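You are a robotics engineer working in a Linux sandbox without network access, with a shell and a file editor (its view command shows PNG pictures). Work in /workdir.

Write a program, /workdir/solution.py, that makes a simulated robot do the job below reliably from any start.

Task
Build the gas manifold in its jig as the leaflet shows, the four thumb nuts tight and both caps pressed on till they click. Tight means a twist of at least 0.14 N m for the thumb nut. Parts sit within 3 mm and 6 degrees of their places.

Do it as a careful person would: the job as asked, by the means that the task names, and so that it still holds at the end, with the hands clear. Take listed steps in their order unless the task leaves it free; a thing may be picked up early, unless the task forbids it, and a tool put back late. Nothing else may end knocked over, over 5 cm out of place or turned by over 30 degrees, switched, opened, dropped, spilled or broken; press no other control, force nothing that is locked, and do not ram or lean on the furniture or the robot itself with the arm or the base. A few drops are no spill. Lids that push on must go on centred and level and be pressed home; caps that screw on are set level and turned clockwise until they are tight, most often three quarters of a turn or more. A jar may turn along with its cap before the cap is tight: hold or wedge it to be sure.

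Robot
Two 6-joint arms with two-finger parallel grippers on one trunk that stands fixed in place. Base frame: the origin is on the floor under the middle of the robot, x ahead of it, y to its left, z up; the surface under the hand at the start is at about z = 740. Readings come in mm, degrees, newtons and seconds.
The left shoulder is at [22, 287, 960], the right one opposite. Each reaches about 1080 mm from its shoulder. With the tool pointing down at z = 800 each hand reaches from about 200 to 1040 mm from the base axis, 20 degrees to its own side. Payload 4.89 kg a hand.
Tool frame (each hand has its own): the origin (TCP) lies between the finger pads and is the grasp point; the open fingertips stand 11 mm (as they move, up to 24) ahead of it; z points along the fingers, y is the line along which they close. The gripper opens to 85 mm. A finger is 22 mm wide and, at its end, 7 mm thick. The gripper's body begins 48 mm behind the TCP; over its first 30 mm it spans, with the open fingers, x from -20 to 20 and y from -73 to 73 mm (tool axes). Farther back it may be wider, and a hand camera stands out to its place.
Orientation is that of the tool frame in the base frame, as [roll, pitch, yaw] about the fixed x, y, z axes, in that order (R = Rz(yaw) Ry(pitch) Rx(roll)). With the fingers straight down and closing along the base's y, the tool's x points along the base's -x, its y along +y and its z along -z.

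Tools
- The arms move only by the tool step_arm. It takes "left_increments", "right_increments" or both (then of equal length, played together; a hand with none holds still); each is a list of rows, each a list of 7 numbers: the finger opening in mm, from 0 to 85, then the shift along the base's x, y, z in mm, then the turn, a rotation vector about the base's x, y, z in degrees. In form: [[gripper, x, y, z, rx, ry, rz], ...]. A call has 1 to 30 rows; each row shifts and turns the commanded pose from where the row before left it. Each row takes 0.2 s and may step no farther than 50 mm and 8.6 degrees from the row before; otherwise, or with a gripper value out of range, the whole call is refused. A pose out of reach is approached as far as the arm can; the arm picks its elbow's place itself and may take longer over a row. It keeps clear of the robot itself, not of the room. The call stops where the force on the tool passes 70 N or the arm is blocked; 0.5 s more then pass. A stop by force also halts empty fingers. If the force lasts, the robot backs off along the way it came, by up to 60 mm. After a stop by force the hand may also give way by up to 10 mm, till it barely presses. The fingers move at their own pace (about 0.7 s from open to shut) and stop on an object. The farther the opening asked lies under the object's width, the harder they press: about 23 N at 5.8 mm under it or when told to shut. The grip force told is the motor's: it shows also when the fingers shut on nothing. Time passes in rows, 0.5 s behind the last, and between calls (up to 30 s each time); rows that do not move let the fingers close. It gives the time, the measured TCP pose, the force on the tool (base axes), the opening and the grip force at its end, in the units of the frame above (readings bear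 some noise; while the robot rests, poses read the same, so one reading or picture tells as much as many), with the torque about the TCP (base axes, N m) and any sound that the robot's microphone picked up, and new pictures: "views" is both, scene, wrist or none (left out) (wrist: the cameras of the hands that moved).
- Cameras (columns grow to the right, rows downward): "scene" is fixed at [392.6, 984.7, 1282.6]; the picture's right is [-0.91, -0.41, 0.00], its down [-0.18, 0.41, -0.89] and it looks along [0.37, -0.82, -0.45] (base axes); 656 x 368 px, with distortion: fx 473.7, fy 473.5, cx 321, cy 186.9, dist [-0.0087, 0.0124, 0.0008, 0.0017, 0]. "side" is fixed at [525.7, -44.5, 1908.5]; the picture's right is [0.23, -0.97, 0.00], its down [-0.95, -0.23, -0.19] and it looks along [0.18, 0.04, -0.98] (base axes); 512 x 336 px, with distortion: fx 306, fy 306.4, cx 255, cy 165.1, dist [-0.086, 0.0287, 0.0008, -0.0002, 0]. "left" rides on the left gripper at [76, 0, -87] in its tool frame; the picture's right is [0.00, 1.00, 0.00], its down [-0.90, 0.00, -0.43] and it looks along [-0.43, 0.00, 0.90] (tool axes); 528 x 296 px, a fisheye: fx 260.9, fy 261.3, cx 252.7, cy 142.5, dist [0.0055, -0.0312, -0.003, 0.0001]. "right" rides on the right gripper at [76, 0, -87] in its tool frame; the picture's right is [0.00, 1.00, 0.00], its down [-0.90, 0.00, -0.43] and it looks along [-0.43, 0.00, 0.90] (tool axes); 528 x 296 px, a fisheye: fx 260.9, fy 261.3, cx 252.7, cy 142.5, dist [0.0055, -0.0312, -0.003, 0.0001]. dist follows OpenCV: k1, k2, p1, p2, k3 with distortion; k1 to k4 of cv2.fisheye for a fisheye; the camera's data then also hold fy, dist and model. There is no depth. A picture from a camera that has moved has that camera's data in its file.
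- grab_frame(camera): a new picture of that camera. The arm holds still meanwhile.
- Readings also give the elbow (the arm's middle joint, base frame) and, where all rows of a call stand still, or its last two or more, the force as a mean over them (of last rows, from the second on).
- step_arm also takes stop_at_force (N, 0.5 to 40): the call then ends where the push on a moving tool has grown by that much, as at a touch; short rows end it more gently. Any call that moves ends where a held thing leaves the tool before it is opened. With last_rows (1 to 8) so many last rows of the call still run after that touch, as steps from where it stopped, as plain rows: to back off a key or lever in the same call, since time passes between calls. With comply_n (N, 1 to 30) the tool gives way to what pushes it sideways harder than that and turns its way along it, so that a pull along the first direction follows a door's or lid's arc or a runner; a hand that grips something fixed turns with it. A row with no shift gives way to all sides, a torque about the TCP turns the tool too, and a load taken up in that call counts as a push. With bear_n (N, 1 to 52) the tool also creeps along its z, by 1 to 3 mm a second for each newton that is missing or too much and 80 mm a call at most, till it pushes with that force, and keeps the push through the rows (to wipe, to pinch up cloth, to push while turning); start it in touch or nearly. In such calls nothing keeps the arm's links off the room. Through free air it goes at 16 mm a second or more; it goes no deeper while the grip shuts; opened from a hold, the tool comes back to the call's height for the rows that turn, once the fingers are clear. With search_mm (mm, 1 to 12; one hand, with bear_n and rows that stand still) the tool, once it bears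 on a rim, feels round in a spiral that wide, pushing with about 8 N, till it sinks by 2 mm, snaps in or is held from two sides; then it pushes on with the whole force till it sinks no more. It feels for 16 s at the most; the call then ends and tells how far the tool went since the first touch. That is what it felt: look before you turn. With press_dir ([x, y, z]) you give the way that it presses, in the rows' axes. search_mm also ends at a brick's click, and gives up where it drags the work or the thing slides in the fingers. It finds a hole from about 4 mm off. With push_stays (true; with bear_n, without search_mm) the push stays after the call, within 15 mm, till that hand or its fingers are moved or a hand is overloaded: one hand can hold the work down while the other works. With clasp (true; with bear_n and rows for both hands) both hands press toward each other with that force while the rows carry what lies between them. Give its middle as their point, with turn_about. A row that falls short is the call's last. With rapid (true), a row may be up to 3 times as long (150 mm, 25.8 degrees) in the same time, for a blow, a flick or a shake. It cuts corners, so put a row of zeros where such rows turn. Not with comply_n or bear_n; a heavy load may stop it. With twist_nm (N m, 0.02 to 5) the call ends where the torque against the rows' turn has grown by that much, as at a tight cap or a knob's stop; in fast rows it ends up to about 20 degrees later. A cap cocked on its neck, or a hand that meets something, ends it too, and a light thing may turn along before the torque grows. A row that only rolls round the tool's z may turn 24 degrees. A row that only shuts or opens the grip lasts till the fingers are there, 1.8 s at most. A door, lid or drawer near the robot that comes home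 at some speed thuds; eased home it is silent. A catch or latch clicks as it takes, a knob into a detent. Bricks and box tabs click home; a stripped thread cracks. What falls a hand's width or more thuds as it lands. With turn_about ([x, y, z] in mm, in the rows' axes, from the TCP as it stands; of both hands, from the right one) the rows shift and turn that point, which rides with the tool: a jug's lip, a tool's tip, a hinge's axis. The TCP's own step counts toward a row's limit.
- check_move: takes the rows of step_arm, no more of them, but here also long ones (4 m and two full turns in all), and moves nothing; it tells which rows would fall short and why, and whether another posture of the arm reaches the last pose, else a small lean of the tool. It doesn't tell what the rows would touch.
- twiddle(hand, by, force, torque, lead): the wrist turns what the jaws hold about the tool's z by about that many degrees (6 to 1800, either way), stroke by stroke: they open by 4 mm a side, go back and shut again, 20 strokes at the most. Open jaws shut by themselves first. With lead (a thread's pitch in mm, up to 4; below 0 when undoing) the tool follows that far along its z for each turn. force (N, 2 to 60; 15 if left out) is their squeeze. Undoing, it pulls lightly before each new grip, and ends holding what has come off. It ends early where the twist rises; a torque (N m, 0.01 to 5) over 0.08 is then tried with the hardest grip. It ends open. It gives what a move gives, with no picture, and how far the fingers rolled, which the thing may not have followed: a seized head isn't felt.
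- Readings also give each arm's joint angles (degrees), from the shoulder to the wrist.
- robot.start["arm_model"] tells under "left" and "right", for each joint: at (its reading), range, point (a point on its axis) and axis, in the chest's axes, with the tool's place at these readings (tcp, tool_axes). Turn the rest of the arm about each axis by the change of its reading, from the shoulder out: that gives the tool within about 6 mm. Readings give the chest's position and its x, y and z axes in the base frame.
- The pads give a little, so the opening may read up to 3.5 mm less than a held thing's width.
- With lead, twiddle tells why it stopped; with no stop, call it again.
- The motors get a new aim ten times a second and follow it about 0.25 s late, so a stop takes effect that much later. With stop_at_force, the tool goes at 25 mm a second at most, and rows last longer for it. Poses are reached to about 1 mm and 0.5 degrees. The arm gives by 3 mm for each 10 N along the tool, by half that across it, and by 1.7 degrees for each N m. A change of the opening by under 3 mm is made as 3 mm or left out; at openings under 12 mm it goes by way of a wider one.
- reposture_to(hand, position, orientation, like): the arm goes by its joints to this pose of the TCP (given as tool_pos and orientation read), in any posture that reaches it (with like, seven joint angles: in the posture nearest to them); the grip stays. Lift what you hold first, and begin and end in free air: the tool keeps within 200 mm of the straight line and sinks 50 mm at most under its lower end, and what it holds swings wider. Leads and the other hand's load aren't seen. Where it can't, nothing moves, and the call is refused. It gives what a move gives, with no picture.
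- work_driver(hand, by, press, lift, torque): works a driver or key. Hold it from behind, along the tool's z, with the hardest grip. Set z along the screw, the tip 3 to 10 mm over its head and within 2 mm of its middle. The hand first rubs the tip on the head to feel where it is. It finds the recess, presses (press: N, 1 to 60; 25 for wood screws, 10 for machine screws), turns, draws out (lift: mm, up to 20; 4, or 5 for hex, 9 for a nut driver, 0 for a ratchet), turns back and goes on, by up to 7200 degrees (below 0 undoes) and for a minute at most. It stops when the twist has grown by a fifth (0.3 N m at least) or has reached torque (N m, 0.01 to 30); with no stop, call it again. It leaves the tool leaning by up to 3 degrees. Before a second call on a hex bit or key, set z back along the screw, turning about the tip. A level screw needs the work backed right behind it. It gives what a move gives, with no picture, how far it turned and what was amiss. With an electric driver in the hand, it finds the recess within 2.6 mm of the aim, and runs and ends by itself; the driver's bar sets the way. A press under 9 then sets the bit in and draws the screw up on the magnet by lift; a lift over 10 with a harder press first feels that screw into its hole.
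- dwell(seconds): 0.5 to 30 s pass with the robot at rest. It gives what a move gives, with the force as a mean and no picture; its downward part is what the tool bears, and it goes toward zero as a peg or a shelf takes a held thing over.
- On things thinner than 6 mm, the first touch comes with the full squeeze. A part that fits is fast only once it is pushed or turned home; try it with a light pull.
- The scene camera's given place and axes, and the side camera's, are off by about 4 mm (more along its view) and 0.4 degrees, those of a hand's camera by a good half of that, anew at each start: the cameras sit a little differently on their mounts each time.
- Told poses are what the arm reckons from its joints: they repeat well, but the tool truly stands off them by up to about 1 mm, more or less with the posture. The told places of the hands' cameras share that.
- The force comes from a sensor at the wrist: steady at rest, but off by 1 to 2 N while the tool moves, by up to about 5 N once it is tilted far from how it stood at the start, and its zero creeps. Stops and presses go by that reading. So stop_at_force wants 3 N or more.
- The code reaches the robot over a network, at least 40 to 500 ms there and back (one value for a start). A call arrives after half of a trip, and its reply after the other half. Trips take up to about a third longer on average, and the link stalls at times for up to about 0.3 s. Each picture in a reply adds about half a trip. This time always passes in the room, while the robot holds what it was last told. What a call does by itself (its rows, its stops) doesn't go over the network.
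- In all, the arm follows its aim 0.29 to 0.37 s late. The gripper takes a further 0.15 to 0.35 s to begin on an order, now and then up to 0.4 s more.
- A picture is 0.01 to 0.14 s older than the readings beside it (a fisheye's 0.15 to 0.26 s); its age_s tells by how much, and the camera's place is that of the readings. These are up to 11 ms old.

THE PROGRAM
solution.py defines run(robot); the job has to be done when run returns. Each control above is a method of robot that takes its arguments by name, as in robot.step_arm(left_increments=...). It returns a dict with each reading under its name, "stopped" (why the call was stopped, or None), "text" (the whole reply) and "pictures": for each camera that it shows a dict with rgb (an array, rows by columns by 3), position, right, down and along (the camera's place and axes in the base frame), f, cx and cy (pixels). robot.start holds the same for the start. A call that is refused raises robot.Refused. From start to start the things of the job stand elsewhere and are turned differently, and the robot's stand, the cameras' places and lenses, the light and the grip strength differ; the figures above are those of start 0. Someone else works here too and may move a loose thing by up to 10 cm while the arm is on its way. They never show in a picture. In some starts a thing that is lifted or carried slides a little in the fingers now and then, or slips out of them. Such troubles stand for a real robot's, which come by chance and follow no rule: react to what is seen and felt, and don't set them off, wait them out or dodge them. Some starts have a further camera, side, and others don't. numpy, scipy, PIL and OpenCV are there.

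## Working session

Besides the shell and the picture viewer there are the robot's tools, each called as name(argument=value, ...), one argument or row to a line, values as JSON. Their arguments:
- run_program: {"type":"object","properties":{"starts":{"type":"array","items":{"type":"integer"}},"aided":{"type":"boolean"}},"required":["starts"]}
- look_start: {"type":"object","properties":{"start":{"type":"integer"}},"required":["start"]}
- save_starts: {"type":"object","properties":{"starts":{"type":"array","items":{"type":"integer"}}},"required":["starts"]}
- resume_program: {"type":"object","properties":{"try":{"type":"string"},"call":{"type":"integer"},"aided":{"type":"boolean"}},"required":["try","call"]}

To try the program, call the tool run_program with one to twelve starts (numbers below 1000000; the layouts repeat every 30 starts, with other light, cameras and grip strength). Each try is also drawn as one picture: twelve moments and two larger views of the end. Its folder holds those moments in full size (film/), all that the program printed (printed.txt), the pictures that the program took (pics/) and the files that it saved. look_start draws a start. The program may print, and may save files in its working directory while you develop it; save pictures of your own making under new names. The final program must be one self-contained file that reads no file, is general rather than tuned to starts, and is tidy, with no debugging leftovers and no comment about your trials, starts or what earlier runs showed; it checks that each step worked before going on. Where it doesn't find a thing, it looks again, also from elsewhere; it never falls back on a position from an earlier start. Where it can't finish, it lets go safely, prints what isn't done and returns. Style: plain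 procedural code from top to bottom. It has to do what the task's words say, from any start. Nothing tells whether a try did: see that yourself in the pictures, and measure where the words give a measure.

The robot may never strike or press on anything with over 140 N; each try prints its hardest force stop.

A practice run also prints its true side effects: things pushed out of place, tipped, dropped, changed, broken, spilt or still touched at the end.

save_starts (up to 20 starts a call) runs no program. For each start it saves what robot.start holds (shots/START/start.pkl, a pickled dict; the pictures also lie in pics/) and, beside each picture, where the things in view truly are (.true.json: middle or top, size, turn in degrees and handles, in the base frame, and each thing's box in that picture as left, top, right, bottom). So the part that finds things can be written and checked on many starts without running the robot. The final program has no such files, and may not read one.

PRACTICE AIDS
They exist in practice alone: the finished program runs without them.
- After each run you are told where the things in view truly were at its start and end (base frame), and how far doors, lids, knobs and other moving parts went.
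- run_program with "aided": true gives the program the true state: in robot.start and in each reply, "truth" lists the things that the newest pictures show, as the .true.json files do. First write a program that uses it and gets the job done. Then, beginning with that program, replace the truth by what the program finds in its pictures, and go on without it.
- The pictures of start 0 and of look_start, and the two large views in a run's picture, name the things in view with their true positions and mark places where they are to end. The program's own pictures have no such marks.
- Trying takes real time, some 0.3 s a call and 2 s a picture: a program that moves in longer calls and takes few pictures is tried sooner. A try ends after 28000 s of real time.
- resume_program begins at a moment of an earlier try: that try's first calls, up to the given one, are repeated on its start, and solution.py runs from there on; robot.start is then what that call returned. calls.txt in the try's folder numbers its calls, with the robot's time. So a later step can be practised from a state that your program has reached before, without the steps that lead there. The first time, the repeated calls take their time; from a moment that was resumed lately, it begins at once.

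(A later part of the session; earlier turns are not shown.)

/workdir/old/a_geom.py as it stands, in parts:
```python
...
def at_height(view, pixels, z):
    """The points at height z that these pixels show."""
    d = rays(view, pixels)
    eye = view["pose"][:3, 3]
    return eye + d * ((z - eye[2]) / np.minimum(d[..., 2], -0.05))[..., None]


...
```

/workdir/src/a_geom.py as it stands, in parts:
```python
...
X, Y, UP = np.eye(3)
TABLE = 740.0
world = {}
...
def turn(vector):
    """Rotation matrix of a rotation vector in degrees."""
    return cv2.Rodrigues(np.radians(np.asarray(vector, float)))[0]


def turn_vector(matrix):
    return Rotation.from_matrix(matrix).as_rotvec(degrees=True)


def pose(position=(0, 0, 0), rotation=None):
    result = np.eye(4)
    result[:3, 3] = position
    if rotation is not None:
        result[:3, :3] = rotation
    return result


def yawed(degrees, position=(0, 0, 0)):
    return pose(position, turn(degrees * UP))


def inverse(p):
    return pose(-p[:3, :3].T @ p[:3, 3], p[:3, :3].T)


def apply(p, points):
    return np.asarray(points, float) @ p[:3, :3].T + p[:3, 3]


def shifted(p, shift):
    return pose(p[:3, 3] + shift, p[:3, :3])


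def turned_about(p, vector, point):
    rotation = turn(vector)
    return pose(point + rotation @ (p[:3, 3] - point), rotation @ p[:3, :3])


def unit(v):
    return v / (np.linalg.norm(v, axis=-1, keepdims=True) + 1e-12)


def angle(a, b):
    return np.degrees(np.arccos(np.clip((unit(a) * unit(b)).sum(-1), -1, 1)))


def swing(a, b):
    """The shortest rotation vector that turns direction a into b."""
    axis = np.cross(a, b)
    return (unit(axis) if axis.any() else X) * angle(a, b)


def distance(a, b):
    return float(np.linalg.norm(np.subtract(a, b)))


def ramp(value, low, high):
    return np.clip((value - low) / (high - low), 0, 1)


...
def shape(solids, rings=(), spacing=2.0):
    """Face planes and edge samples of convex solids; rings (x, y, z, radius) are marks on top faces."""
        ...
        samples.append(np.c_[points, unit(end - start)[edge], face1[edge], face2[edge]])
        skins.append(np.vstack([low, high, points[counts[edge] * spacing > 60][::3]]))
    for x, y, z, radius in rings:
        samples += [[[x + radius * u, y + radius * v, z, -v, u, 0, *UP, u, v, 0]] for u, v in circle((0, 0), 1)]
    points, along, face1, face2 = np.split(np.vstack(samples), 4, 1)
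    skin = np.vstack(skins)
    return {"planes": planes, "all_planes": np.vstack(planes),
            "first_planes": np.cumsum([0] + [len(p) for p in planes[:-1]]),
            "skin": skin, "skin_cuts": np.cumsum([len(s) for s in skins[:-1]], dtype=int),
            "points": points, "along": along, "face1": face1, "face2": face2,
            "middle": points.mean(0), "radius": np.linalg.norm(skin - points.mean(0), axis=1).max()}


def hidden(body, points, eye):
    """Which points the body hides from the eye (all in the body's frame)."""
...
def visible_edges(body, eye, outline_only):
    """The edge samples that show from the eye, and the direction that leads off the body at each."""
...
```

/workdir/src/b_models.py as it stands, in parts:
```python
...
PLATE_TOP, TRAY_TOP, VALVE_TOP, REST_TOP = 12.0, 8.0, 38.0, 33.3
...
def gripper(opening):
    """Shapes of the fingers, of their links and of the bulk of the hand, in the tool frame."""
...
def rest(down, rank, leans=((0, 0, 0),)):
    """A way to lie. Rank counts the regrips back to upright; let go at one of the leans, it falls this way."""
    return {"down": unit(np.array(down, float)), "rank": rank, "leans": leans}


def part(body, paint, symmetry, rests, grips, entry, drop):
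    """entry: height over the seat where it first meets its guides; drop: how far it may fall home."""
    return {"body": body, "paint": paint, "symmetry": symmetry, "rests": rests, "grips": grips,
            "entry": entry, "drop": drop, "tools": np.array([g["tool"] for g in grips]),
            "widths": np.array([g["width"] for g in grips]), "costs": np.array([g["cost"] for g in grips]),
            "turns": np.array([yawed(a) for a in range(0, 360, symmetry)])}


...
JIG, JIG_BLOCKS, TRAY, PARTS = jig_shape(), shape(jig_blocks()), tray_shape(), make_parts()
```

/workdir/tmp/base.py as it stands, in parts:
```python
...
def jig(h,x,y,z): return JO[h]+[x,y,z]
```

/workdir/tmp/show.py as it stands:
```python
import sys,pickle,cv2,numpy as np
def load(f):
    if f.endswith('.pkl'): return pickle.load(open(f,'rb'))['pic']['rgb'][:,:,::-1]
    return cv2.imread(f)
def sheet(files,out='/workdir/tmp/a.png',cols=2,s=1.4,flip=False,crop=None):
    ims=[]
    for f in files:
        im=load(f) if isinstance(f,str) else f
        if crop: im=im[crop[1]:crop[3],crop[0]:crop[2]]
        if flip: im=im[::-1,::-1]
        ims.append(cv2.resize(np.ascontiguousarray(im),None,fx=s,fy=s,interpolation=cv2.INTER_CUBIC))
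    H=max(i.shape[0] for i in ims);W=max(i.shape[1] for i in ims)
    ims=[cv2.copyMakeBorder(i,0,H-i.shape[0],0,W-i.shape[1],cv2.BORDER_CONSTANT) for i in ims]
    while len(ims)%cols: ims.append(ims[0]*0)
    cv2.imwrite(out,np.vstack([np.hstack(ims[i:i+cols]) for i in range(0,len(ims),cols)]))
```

```bash
cd /workdir; cat > src/c_vision.py <<'EOF'
# ---------------------------------------------------------------- pictures

def project(view, points):
    q = (np.asarray(points, float) - view["pose"][:3, 3]) @ view["pose"][:3, :3]
    radius = np.hypot(q[..., 0], q[..., 1]) + 1e-9
    theta = np.arctan2(radius, q[..., 2])
    bent = theta * np.polyval(view["bend"], np.minimum(theta, 1.4) ** 2)
    return q[..., :2] * (bent / radius)[..., None] * view["focal"] + view["centre"]


def at_height(view, pixels, z):
    """The points at height z that these pixels show."""
    m = (np.asarray(pixels, float) - view["centre"]) / view["focal"]
    theta = bent = np.hypot(m[..., 0], m[..., 1]) + 1e-9
    for _ in range(5):
        theta = bent / np.polyval(view["bend"], np.minimum(theta, 1.4) ** 2)
    rays = np.concatenate([m * (np.sin(theta) / bent)[..., None], np.cos(theta)[..., None]], -1)
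    rays = rays @ view["pose"][:3, :3].T
    eye = view["pose"][:3, 3]
    return eye + rays * ((z - eye[2]) / np.minimum(rays[..., 2], -0.05))[..., None]


def pixel_size(view, point):
    return distance(point, view["pose"][:3, 3]) / view["focal"][0]


def sample(image, pixels):
    pixels = pixels.astype(np.float32).reshape(len(pixels), -1, 2)
    return cv2.remap(image.astype(np.float32, copy=False), pixels[..., 0], pixels[..., 1], cv2.INTER_LINEAR)


def grown(mask, pixels):
    return cv2.dilate(mask.astype(np.uint8), np.ones((2 * pixels + 1,) * 2, np.uint8)) > 0


def draw(body, pixels, size):
    """The silhouette of a body whose skin lies at these pixels."""
    mask = np.zeros(size, np.uint8)
    for piece in np.split(np.round(pixels * 8).astype(np.int32), body["skin_cuts"]):
        cv2.fillConvexPoly(mask, cv2.convexHull(piece), 1, cv2.LINE_8, 3)
    return mask > 0


def silhouette(view, body, where):
    return draw(body, project(view, apply(where, body["skin"])), view["usable"].shape)


def aim_view(view):
    """Sets the camera's pose from the told one and the arm's calibration."""
    view["pose"] = shifted(view["told"] @ view["arm"]["mount"], view["arm"]["offset"])


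def make_view(arm, picture):
    """A picture with its lightness, warmth and redness measured against the table top."""
    left, _, right = np.linalg.svd(np.array([picture[axis] for axis in ("right", "down", "along")]).T)
    size = picture["rgb"].shape[:2]
    view = {"arm": arm, "told": pose(picture["position"], left @ right), "tool": arm["tool"],
            "bend": np.r_[picture["dist"][::-1], 1], "focal": np.array([picture["f"], picture["fy"]]),
            "centre": np.array([picture["cx"], picture["cy"]]), "usable": np.zeros(size, bool)}
    aim_view(view)
    pixels = np.stack(np.meshgrid(np.arange(size[1]), np.arange(size[0])), -1)
    hand = silhouette(view, gripper(round(arm["opening"]))["in_view"], arm["tool"])
    view["usable"][2:-2, 2:-2] = True
    view["usable"] &= (np.linalg.norm(pixels - view["centre"], axis=2) < 0.99 * picture["f"]) & ~grown(hand, 3)
    view["free"] = view["usable"]
    r, g, b = cv2.split(np.log(cv2.GaussianBlur(picture["rgb"].astype(np.float32), (0, 0), 0.6) + 12))
    colours = np.dstack([(r + g + b) / 3, (r + g) / 2 - b, r - g])
    ground = at_height(view, pixels[::2, ::2], TABLE)
    near = view["usable"][::2, ::2] & (np.abs(ground[..., 0] - 830) < 230) & (np.abs(ground[..., 1]) < 620)
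    seen = colours[::2, ::2][near & (colours[::2, ::2, 0] > 4.3)]
    if arm["table"] is None:
        arm["table"] = np.percentile(seen, (50, 30, 50), axis=0).diagonal()
    for _ in range(4):
        alike = seen[np.abs(seen[:, 1] - arm["table"][1]) < 0.04]
        if len(alike) > 1500:
            arm["table"] = np.median(alike, 0)
    view["colours"] = (colours - arm["table"]).astype(np.float32)
    view["blue"] = view["colours"][..., 1] < -0.3
    return view


def mark_parts(view):
    """Adds maps of where the picture shows parts, by their paint. Needs the fixtures and the room."""
    light, warm, red = cv2.split(view["colours"])
    plates = np.any([silhouette(view, body, where) for body, where in fixtures()], 0)
    over = warm - 0.13 * cv2.blur(grown(plates, 3).astype(np.float32), (3, 3))
    dark = ramp(-light, 0.7, 1.1) * (warm > -0.12)
    view["red"] = ramp(red, 0.25, 0.5) * (warm < 1.6 * red)
    view["green"] = ramp(-red, 0.25, 0.5) * ramp(warm, -0.25, -0.1)
    view["yellow"] = ramp(warm, 0.7, 1.1)
    view["brass"] = view["black"] = np.maximum(ramp(over, 0.05, 0.13), dark)
    view["seeds"] = {"brass": (over > 0.15) & (np.abs(red) < 0.25), "black": dark > 0.5}
    pixels = np.stack(np.meshgrid(np.arange(0, light.shape[1], 4), np.arange(0, light.shape[0], 4)), -1) + 1.5
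    inside = heights_at(world["top"], at_height(view, pixels, TABLE)) > 0
    for z in TABLE + np.array([10, 40, 80]):
        inside &= heights_at(world["room"], at_height(view, pixels, z)) < z
    view["usable"] &= cv2.resize(inside.astype(np.uint8), light.shape[::-1], interpolation=cv2.INTER_NEAREST) > 0
    view["free"] = view["usable"]


def mask_things(views, things, paint=None):
    """Leaves out of the views what these things cover, as far as it could be taken for this paint."""
    metal = ("brass", "black")
    for view in views:
        covered = np.zeros_like(view["usable"])
        for thing in things:
            its = PARTS[thing["kind"]]
            if paint in metal or paint in (None, its["paint"]):
                covered |= silhouette(view, its["body"], thing["pose"])
        view["free"] = view["usable"] & ~grown(covered, 2)


def find_edges(view, body, where, reach, paint):
    """Looks across the body's edges in the picture: of a part only the outline, of a fixture all."""
    eye = view["pose"][:3, 3]
    points, outward = visible_edges(body, apply(inverse(where), eye), paint is not None)
    points, outward = apply(where, points), outward @ where[:3, :3].T
    pixels = project(view, points)
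    keep = sample(view["free"], pixels)[:, 0] > 0.99 if len(points) else np.zeros(0, bool)
    if paint:
        back = inverse(world["jig"])
        keep[keep] = ~hidden(JIG_BLOCKS, apply(back, points[keep]), apply(back, eye))
    if keep.sum() < 4:
        return None
    points, outward, pixels = points[keep], outward[keep], pixels[keep]
    jacobian = np.stack([project(view, points + 0.1 * axis) - pixels for axis in np.eye(3)], 2) * 10
    along = unit(np.einsum("nij,nj->ni", jacobian, np.cross(outward, unit(eye - points))))
    across = np.c_[-along[:, 1], along[:, 0]]
    across *= np.sign(np.einsum("ni,nij,nj->n", across, jacobian, outward))[:, None]
    reach = max(1.5, reach / pixel_size(view, points.mean(0)))
    steps = np.arange(-np.ceil(reach) - 1, np.ceil(reach) + 1.1, 0.5)
    lines = pixels[:, None] + steps[:, None] * across[:, None]
    profile = sum(sample(view["colours"], lines + k * along[:, None]) for k in (-1, 0, 1)) / 3
    slope = np.linalg.norm((profile[:, 2:] - profile[:, :-2]) * (1, 2.5, 1.5), axis=2)
    middle, steps, lines = slope[:, 1:-1], steps[2:-2], lines[:, 2:-2]
    score = np.minimum(middle, 0.2 + 0.1 * middle) * ((middle >= slope[:, 2:]) & (middle > slope[:, :-2]))
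    trust = ramp(middle, 0.03, 0.12)
    if paint:
        inner, outer = lines - 1.2 * across[:, None], lines + 3 * across[:, None]
        trust *= ramp(sample(view[paint], inner) - sample(view[paint], outer), 0.2, 0.7)
        trust *= sample(view["free"], outer)
    score *= trust * np.exp(-0.8 * (steps / reach) ** 2)
    row, best = np.arange(len(points)), score.argmax(1)
    a, b, c = (slope[row, best + k] for k in range(3))
    offsets = steps[best] + np.clip(0.25 * (a - c) / np.minimum(a - 2 * b + c, -1e-6), -0.3, 0.3)
    return points, np.einsum("ni,nij->nj", across, jacobian), offsets, trust[row, best] * (score[row, best] > 0), reach


def fit(body, where, views, spread, reaches, paint=None, axes=np.eye(3), calibrate=False):
    """Moves the body's pose till its edges lie on the pictures'. spread: how far it may be off, per axis.

    The arm's own error lets each view slide a little against the last one.
    With calibrate, the camera's place on the hand is fitted too.
    """
    arm, wrists = views[-1]["arm"], [apply(view["tool"], -WRIST * UP) for view in views]
    slack = [min(0.03 + 0.003 * distance(wrist, wrists[-1]), 0.7) if view["arm"] is arm else 1.2
             for view, wrist in zip(views, wrists)]
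    spread = np.r_[spread, np.repeat((3, 0.4) if calibrate else (0, 0), 3), np.repeat(slack, 3)] + 1e-4
    total = np.zeros(len(spread))
    for reach in reaches:
        centre, rows = apply(where, body["middle"]), []
        for i, view in enumerate(views):
            found = find_edges(view, body, where, reach, paint)
            if found:
                points, gain, offsets, trust, pixels = found
                eye, camera = view["pose"][:3, 3], view["pose"][:3, :3]
                slide = np.zeros((len(points), 3 * len(views)))
                slide[:, 3 * i:3 * i + 3] = gain
                rows.append(np.c_[gain @ axes, np.radians(np.cross(points - centre, gain) @ axes), -gain @ camera,
                                  np.radians(np.cross(gain, points - eye) @ camera), slide,
                                  offsets, trust, np.full(len(points), pixels)])
        if not rows:
            break
        rows = np.vstack(rows)
        matrix, (offsets, trust, pixels) = rows[:, :-3], rows[:, -3:].T
        step = np.zeros(len(spread))
        for scale in (1, 0.6, 0.4, 0.3, 0.3):
            weighted = matrix.T * trust / (1 + ((offsets - matrix @ step) / (scale * pixels)) ** 2)
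            step = np.linalg.solve(weighted @ matrix + np.diag(spread ** -2), weighted @ offsets - total / spread ** 2)
        total[:12] += step[:12]
        where = shifted(turned_about(where, axes @ step[3:6], centre), axes @ step[:3])
        if calibrate:
            arm["mount"] = arm["mount"] @ pose(step[6:9], turn(step[9:12]))
            for view in views:
                aim_view(view)
    return where


def overlap(kind, where, views):
    """How well a part in this pose and the pictures cover each other, from 0 to 1, and how much of it shows."""
    body, paint = PARTS[kind]["body"], PARTS[kind]["paint"]
    skin, both, either, shown = apply(where, body["skin"]), 0.0, 0.02, 0.0
    for view in views:
        pixels = project(view, skin)
        margin = int(10 / pixel_size(view, skin[0])) + 1
        corner = np.floor(pixels.min(0)).astype(int) - margin
        size = np.minimum(np.ceil(pixels.max(0)).astype(int) + margin - corner, 900)
        low, high = np.maximum(corner, 0), np.minimum(corner + size, view["free"].shape[::-1])
        if (high <= low).any():
            continue
        inside = draw(body, pixels - corner, size[::-1])
        area = inside.sum() + 1
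        inside = inside[low[1] - corner[1]:high[1] - corner[1], low[0] - corner[0]:high[0] - corner[0]]
        window = np.s_[low[1]:high[1], low[0]:high[0]]
        known, marks = view["free"][window] & ~view["blue"][window], view[paint][window]
        both += marks[inside & known].sum() / area
        either += ((inside & known).sum() + marks[grown(inside, margin) & ~inside & known].sum()) / area
        shown += (inside & known).sum() / area
    return both / either, shown


# ---------------------------------------------------------------- the table seen from above

MAP_CORNER, MAP_SIZE = np.array([400, -850]), (950, 1700)


def heights_at(heights, points):
    cells = np.clip(np.round(points[..., :2] - MAP_CORNER), 0, np.subtract(MAP_SIZE, 1)).astype(int)
    return heights[cells[..., 0], cells[..., 1]]


def add_heights(heights, body, where):
    """Raises a map of 1 mm cells to the body's top, widened by a little."""
    for planes, skin in zip(body["planes"], np.split(apply(where, body["skin"]), body["skin_cuts"])):
        low = np.clip(np.floor(skin.min(0)[:2] - MAP_CORNER) - 1, 0, MAP_SIZE).astype(int)
        high = np.clip(np.ceil(skin.max(0)[:2] - MAP_CORNER) + 2, 0, MAP_SIZE).astype(int)
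        window = np.s_[low[0]:high[0], low[1]:high[1]]
        normals = planes[:, :3] @ where[:3, :3].T
        offsets = planes[:, 3] + normals @ where[:3, 3] + 0.7 * np.hypot(normals[:, 0], normals[:, 1])
        rise = np.where(np.abs(normals[:, 2]) < 1e-4, 1e-4, normals[:, 2])
        z = (offsets - (np.moveaxis(np.mgrid[window], 0, -1) + MAP_CORNER) @ normals[:, :2].T) / rise
        top, bottom = z[..., rise > 0].min(2), z[..., rise < 0].max(2)
        heights[window] = np.maximum(heights[window], np.where(top >= bottom, np.minimum(top, skin[:, 2].max()), 0))


def fixtures():
    return [(JIG, world["jig"]), (TRAY, world["tray"])]


def obstacles(without=None):
    """Height maps of all that is in the way: a close one for the fingers, a wide one for the rest."""
    close = world["fixed"].copy()
    for thing in world["things"]:
        if thing is not without:
            add_heights(close, PARTS[thing["kind"]]["body"], thing["pose"])
    return close, cv2.dilate(close, np.ones((15, 15), np.uint8))


def plan_view(views, marked, z):
    """For each cell of a 3 mm grid at height z, the share of the views that show it as marked."""
    cells = np.moveaxis(np.mgrid[:MAP_SIZE[0]:3, :MAP_SIZE[1]:3], 0, -1) + MAP_CORNER
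    points = np.dstack([cells, np.full(cells.shape[:2], z)])
    hits = looks = 0
    for view in views:
        pixels = project(view, points)
        steep = angle(points - view["pose"][:3, 3], -UP) < 62
        hits = hits + steep * sample(marked(view) & view["usable"], pixels)
        looks = looks + steep * sample(view["usable"], pixels)
    return (hits / np.maximum(looks, 1)).astype(np.float32)


def match_plan(plan, body):
    """Where the body's footprint lies in a plan view, and how well it matches."""
    centre, best = np.array([*(MAP_CORNER + 300), 0]), (-1, None)
    for yaw in range(-40, 41, 4):
        heights = np.zeros(MAP_SIZE, np.float32)
        add_heights(heights, body, yawed(yaw, centre))
        footprint = grown(heights[:600:3, :600:3] > 0, 0)
        rows, columns = np.nonzero(grown(footprint, 5))
        template = footprint[rows.min():rows.max() + 1, columns.min():columns.max() + 1].astype(np.float32)
        scores = cv2.matchTemplate(plan, template - template.mean(), cv2.TM_CCORR) / template.var() / template.size
        row, column = np.unravel_index(scores.argmax(), scores.shape)
        if scores.max() > best[0]:
            best = scores.max(), yawed(yaw, centre + (3 * (row - rows.min()), 3 * (column - columns.min()), TABLE))
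    return best


def map_room(views):
    """Finds the table top, and what stands behind the work: where no view reaches the top, it leans away."""
    def bare(view):
        return (np.abs(view["colours"][..., 1]) < 0.05) & (np.abs(view["colours"][..., 0]) < 0.5)
    seen = cv2.resize(plan_view(views, bare, TABLE), None, fx=3, fy=3)[:MAP_SIZE[0], :MAP_SIZE[1]] > 0.15
    fixed = np.full(MAP_SIZE, TABLE, np.float32)
    for body, where in fixtures():
        add_heights(fixed, body, where)
    unseen = grown(~grown(seen | (fixed > TABLE), 28), 28)
    labels, _ = ndimage.label(~unseen)
    world["top"] = ~grown(labels != heights_at(labels, world["jig"][:3, 3]), 8)
    unseen[:int(world["jig"][0, 3] - MAP_CORNER[0])] = False
    wall = np.minimum(np.cumsum(grown(unseen, 4), 0) * 1.8, 320) * grown(unseen, 4)
    world["room"] = (TABLE + wall).astype(np.float32)
    world["fixed"] = np.maximum(fixed, world["room"])


# ---------------------------------------------------------------- finding parts

def lowest(kind, rotation):
    return (PARTS[kind]["body"]["skin"] @ rotation[2]).min()


def nearest_rest(kind, where):
    """The way of lying that this pose is closest to, and by what rotation vector it gets there."""
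    its = PARTS[kind]
    options = [(way, where[:3, :3] @ own[:3, :3] @ way["down"]) for way in its["rests"] for own in its["turns"]]
    way, down = min(options, key=lambda option: option[1][2])
    return way, swing(down, -UP)


def tidied(kind, where):
    """The same pose, with a round part turned about its axis till its y is level, and a seal face up."""
    if PARTS[kind]["symmetry"] > 90:
        return where
    if kind == "seal" and where[2, 2] < 0:
        where = where @ pose(4 * UP, turn(180 * X))
    z = where[:3, 2]
    y = unit(np.cross(UP, z)) if abs(z[2]) < 0.9999 else unit(np.cross(z, X))
    return pose(where[:3, 3], np.c_[np.cross(y, z), y, z])


def supports(kind, point):
    """Heights of the surfaces that a part near this point may lie on."""
    levels = {0.0}
    on_tray, on_jig = (np.abs(apply(inverse(world[name]), point)[:2]) for name in ("tray", "jig"))
    if (on_tray < (75, 110)).all():
        levels |= {TRAY_TOP, 22.0} if kind == "seal" else {TRAY_TOP}
    if (on_jig < (95, 250)).all():
        levels |= {PLATE_TOP, 19.0, VALVE_TOP}
    return TABLE + np.array(sorted(levels))


def refine(kind, where, views, reaches=(4, 2.5, 1.5)):
    """Fits a part's pose: lying on a level surface, or leaning if the pictures clearly say so."""
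    body, paint = PARTS[kind]["body"], PARTS[kind]["paint"]
    where = tidied(kind, where)
    free = tidied(kind, fit(body, where, views, (6, 6, 3, 8, 8, 20), reaches + (1, 1), paint))
    lying = turned_about(free, nearest_rest(kind, free)[1], apply(free, body["middle"]))
    bottom = lying[2, 3] + lowest(kind, lying[:3, :3])
    level = min(supports(kind, lying[:3, 3]), key=lambda z: abs(z - bottom))
    lying = fit(body, shifted(lying, (level - bottom) * UP), views, (4, 4, 0.6, 0, 0, 10), (2.5, 1.5, 1), paint)
    scores = [overlap(kind, option, views)[0] for option in (lying, free)]
    return (scores[0], tidied(kind, lying)) if scores[0] > scores[1] - 0.025 else (scores[1], free)


def best_views(views, point, count=4):
    """The nearest views that show this point, the newest last."""
    showing = [i for i, view in enumerate(views) if sample(view["usable"], project(view, [point]))[0, 0] > 0.5]
    return [views[i] for i in sorted(sorted(showing, key=lambda i: pixel_size(views[i], point))[:count])]


def identify(kinds, view, pixel, views):
    """The part and pose that best explain the blob round this pixel."""
    rough = at_height(view, pixel, TABLE + 12)
    views = best_views(views, rough) or [view]
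    best = 0, None, None
    for tumbled in (False, True):
        guesses = []
        for kind in kinds:
            its = PARTS[kind]
            downs = [way["down"] for way in its["rests"]]
            if tumbled:
                downs = [d for d in unit(np.mgrid[-1:2, -1:2, -1:2].reshape(3, -1).T) if d.any()
                         and (its["symmetry"] > 90 or d[1] == 0 <= d[0])]
            for down in downs:
                upright = its["symmetry"] < 90 and abs(down[2]) > 0.99
                options = []
                for yaw in range(0, 1 if upright else 360, 4 if kind == "pipe" else 20):
                    rotation = turn(yaw * UP) @ turn(swing(down, -UP))
                    middle = rotation @ its["body"]["middle"]
                    for z in supports(kind, rough) - lowest(kind, rotation):
                        where = pose(at_height(view, pixel, z + middle[2]) - middle, rotation)
                        options.append((overlap(kind, where, views[-3:])[0], kind, where))
                guesses += sorted(options, key=lambda guess: -guess[0])[:2]
        for _, kind, where in sorted(guesses, key=lambda guess: -guess[0])[:5]:
            score, where = refine(kind, where, views, (25, 15, 8, 4, 2) if kind == "pipe" else (6, 4, 2.5, 1.5))
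            if score > best[0]:
                best = score, kind, where
        if best[0] > 0.65 or best[0] < 0.3:
            break
    return {"score": best[0], "kind": best[1], "pose": best[2], "views": views, "seat": None}


def blobs(view, paint):
    """Middles of the patches of this paint that no known thing explains, each with how far off it is."""
    marks = (view[paint] > 0.5) & view["free"]
    seeds = view["seeds"].get(paint, marks) & marks
    count, labels, stats, middles = cv2.connectedComponentsWithStats(marks.astype(np.uint8))
    strong = np.bincount(labels[seeds], minlength=count)
    cut = np.bincount(labels[grown(~view["free"], 1)], minlength=count) > 0
    for i in np.flatnonzero(strong > 5):
        scale = pixel_size(view, at_height(view, middles[i], TABLE + 12))
        if strong[i] * scale ** 2 > {"black": 2500, "brass": 70}.get(paint, 40) and scale < 2.1:
            yield scale * (1 + cut[i]), middles[i]


def find_things(views):
    """Adds the parts that these views show and that are not known yet."""
    for paint in ("black", "red", "green", "yellow", "brass"):
        kinds = [kind for kind, its in PARTS.items() if its["paint"] == paint]
        mask_things(views, world["things"], paint)
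        tried = []
        patches = [(*patch, view) for view in views for patch in blobs(view, paint)]
        for _, pixel, view in sorted(patches, key=lambda patch: patch[0]):
            point = at_height(view, pixel, TABLE + 12)
            if sum(distance(point, other) < 15 for other in tried) > 1 or \
                    not any(distance(pixel, middle) < 3 for _, middle in blobs(view, paint)):
                continue
            tried.append(point)
            thing = identify(kinds, view, pixel, views)
            if thing["score"] > 0.55:
                world["things"].append(thing)
                mask_things(views, world["things"], paint)


def find_fixture(name, body, footprint, views, marked, z):
    score, where = match_plan(plan_view(views, marked, TABLE + z), footprint)
    world[name] = fit(body, where, views, (8, 8, 2, 0, 0, 4), (8, 6, 4, 3))
    return score > 0.4


def find_jig(views):
    return find_fixture("jig", JIG, JIG_BLOCKS, views, lambda view: view["blue"], 19)


def find_tray(views):
    def plate(view):
        light, warm, _ = cv2.split(view["colours"])
        return (warm > 0.05) & (light > 0) & ~silhouette(view, JIG, world["jig"])
    return find_fixture("tray", TRAY, TRAY, views, plate, TRAY_TOP)


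def calibrate(views):
    """Fits each camera's place on its hand, and shifts each arm's readings so that both agree on the jig."""
    start = world["jig"]
    for arm in world["arms"]:
        own = [view for view in views if view["arm"] is arm]
        seen = fit(JIG, start, own, (4, 4, 3, 0.1, 0.1, 1), (5, 4, 3, 2, 1.2, 0.8, 0.8), calibrate=True)
        if arm is world["arms"][0]:
            world["jig"] = pose((*seen[:2, 3], TABLE), turn(turn_vector(seen[:3, :3]) * UP))
        arm["offset"] = world["jig"][:3, 3] - seen[:3, 3]
        for view in own:
            aim_view(view)


EOF
cat > tmp/vt.py <<'EOF'
import sys,time,pickle,glob
exec(open('/workdir/src/a_geom.py').read()+open('/workdir/src/b_models.py').read()+"WRIST=242.\n"+open('/workdir/src/c_vision.py').read())
from show import sheet
np.set_printoptions(precision=2,suppress=True,linewidth=170)
NAME={'manifold pipe':'pipe','stud valve':'valve','spigot seal':'seal','pipe saddle':'saddle','thumb nut':'nut','test point cap':'test point cap','inlet dust cap':'inlet cap'}
def bbc(kind,where):
    s=PARTS[kind]['body']['skin']; return apply(where,(s.min(0)+s.max(0))/2)
def paint(v,things,s=2):
    im=cv2.resize(v['rgb'][:,:,::-1].copy(),None,fx=s,fy=s,interpolation=cv2.INTER_CUBIC)
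    m=cv2.resize((~v['usable']).astype(np.uint8),None,fx=s,fy=s)>0; im[m]=im[m]*.6+(60,0,60)
    for b,w,o in [(b,w,False) for b,w in fixtures()]+[(PARTS[t['kind']]['body'],t['pose'],True) for t in things]:
        p,_=visible_edges(b,apply(inverse(w),v['pose'][:3,3]),o)
        for u in project(v,apply(w,p)):
            u=np.round((u+.5)*s-.5).astype(int)
            if 0<=u[0]<im.shape[1] and 0<=u[1]<im.shape[0]: im[u[1],u[0]]=(0,0,255) if o else (0,255,0)
    return im[::-1,::-1]
def load(i,run='013'):
    world.clear(); world['things']=[]; world['arms']=[dict(name=n,mount=np.eye(4),offset=np.zeros(3),table=None) for n in('left','right')]
    S=[];C=[];T={}
    for k,L in(('s',S),('c',C)):
      for arm in world['arms']:
        n=arm['name']
        for j in (range(6) if k=='s' else (4,3,0,1,2)):
            d=pickle.load(open(f'/workdir/runs/{run}_start{i}/{n}_{k}{j}.pkl','rb')); l=d['last']
            arm['tool']=pose(l[n+'_tool_pos'],Rotation.from_euler('xyz',l[n+'_orientation'],degrees=True).as_matrix()); arm['opening']=l[n+'_opening']
            v=make_view(arm,d['pic']); v['rgb']=d['pic']['rgb']; v['tab']=arm['table']; L.append(v)
            for t in d['truth']:
                if t['name'] in NAME: T[t['name'],tuple(t['centre'])]=t
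    return S,C,list(T.values())
if __name__=='__main__':
  for i in map(int,sys.argv[1:]):
    t0=time.time(); S,C,T=load(i); t1=time.time()
    ok=find_jig(S); calibrate(S+C); ok2=find_tray(S+C); map_room(S+C); t2=time.time()
    print(i,ok,ok2,'jig',world['jig'][:3,3],turn_vector(world['jig'][:3,:3])[2].round(2),'tray',world['tray'][:3,3],[(a['mount'][:3,3],turn_vector(a['mount'][:3,:3]),a['offset']) for a in world['arms']])
    for v in S+C: mark_parts(v)
    find_things(S+C); t3=time.time()
    out=[]
    for t in world['things']:
        c=bbc(t['kind'],t['pose']); m=min(T,key=lambda u:distance(u['centre'],c)); e=c-m['centre']; tilt=angle(t['pose'][:3,2],UP)
        good=NAME[m['name']]==t['kind'] and np.linalg.norm(e)<3.5 and abs(tilt-m['tilt'])<5; m['hit']=distance(m['centre'],c)<15 or m.get('hit')
        out.append(f"{t['kind'][:4]}{t['score']:.2f}"+('' if good else f"<{c.round()} tilt {tilt:.0f} true {m['name']} {e.round(1)} {m['tilt']}>"))
    print('  ',len(out),' '.join(out)); print('   missed',[(m['name'],m['centre']) for m in T if not m.get('hit')],'t %.1f %.1f %.1f'%(t1-t0,t2-t1,t3-t2),flush=True)
  sheet([paint(v,world['things']) for v in (S[1],S[4],S[7],S[10])]+[cv2.resize(cv2.applyColorMap(np.clip((obstacles()[0]-TABLE)*2+20*world['top'],0,255).astype(np.uint8),cv2.COLORMAP_TURBO)[::-1,::-1],(1056,592)),paint(C[2],world['things'])],'a.png',2,.8)
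EOF
cd tmp; python vt.py 0
```

```text
0 True True jig [804.1  111.81 740.  ] -0.04 tray [ 840.38 -225.23  738.94] [(array([1.79, 1.16, 1.19]), array([-0.09,  0.22, -0.18]), array([ 0.  ,  0.  , -0.93])), (array([1.41, 0.76, 0.19]), array([0.26, 0.32, 0.14]), array([-3.31,  0.78, -0.9 ]))]
   20 pipe0.60 seal0.69 seal0.70<[ 814. -204.  765.] tilt 8 true spigot seal [-0.3  0.6  1. ] 0> seal0.58 seal0.64<[ 814. -285.  764.] tilt 6 true spigot seal [ 0.2  0.1 -0.1] 0> test0.76<[776. 340. 748.] tilt 180 true test point cap [-1.1 -0.6  0.4] 0> inle0.78<[684. 170. 748.] tilt 169 true inlet dust cap [-1.7 -1.4 -1.5] 0> sadd0.80 nut0.81 valv0.80 valv0.78 sadd0.83 valv0.79 sadd0.83<[ 944. -193.  752.] tilt 0 true pipe saddle [-3.6  0.6  0.2] 0> valv0.81 nut0.83 sadd0.83 nut0.82 nut0.65<[1014.  -24.  749.] tilt 78 true thumb nut [-5.3 -0.1  0.2] 77> valv0.55<[1076.  257.  752.] tilt 90 true manifold pipe [160.7 123.1 -21.1] 0>
   missed [] t 0.5 4.1 37.6
```

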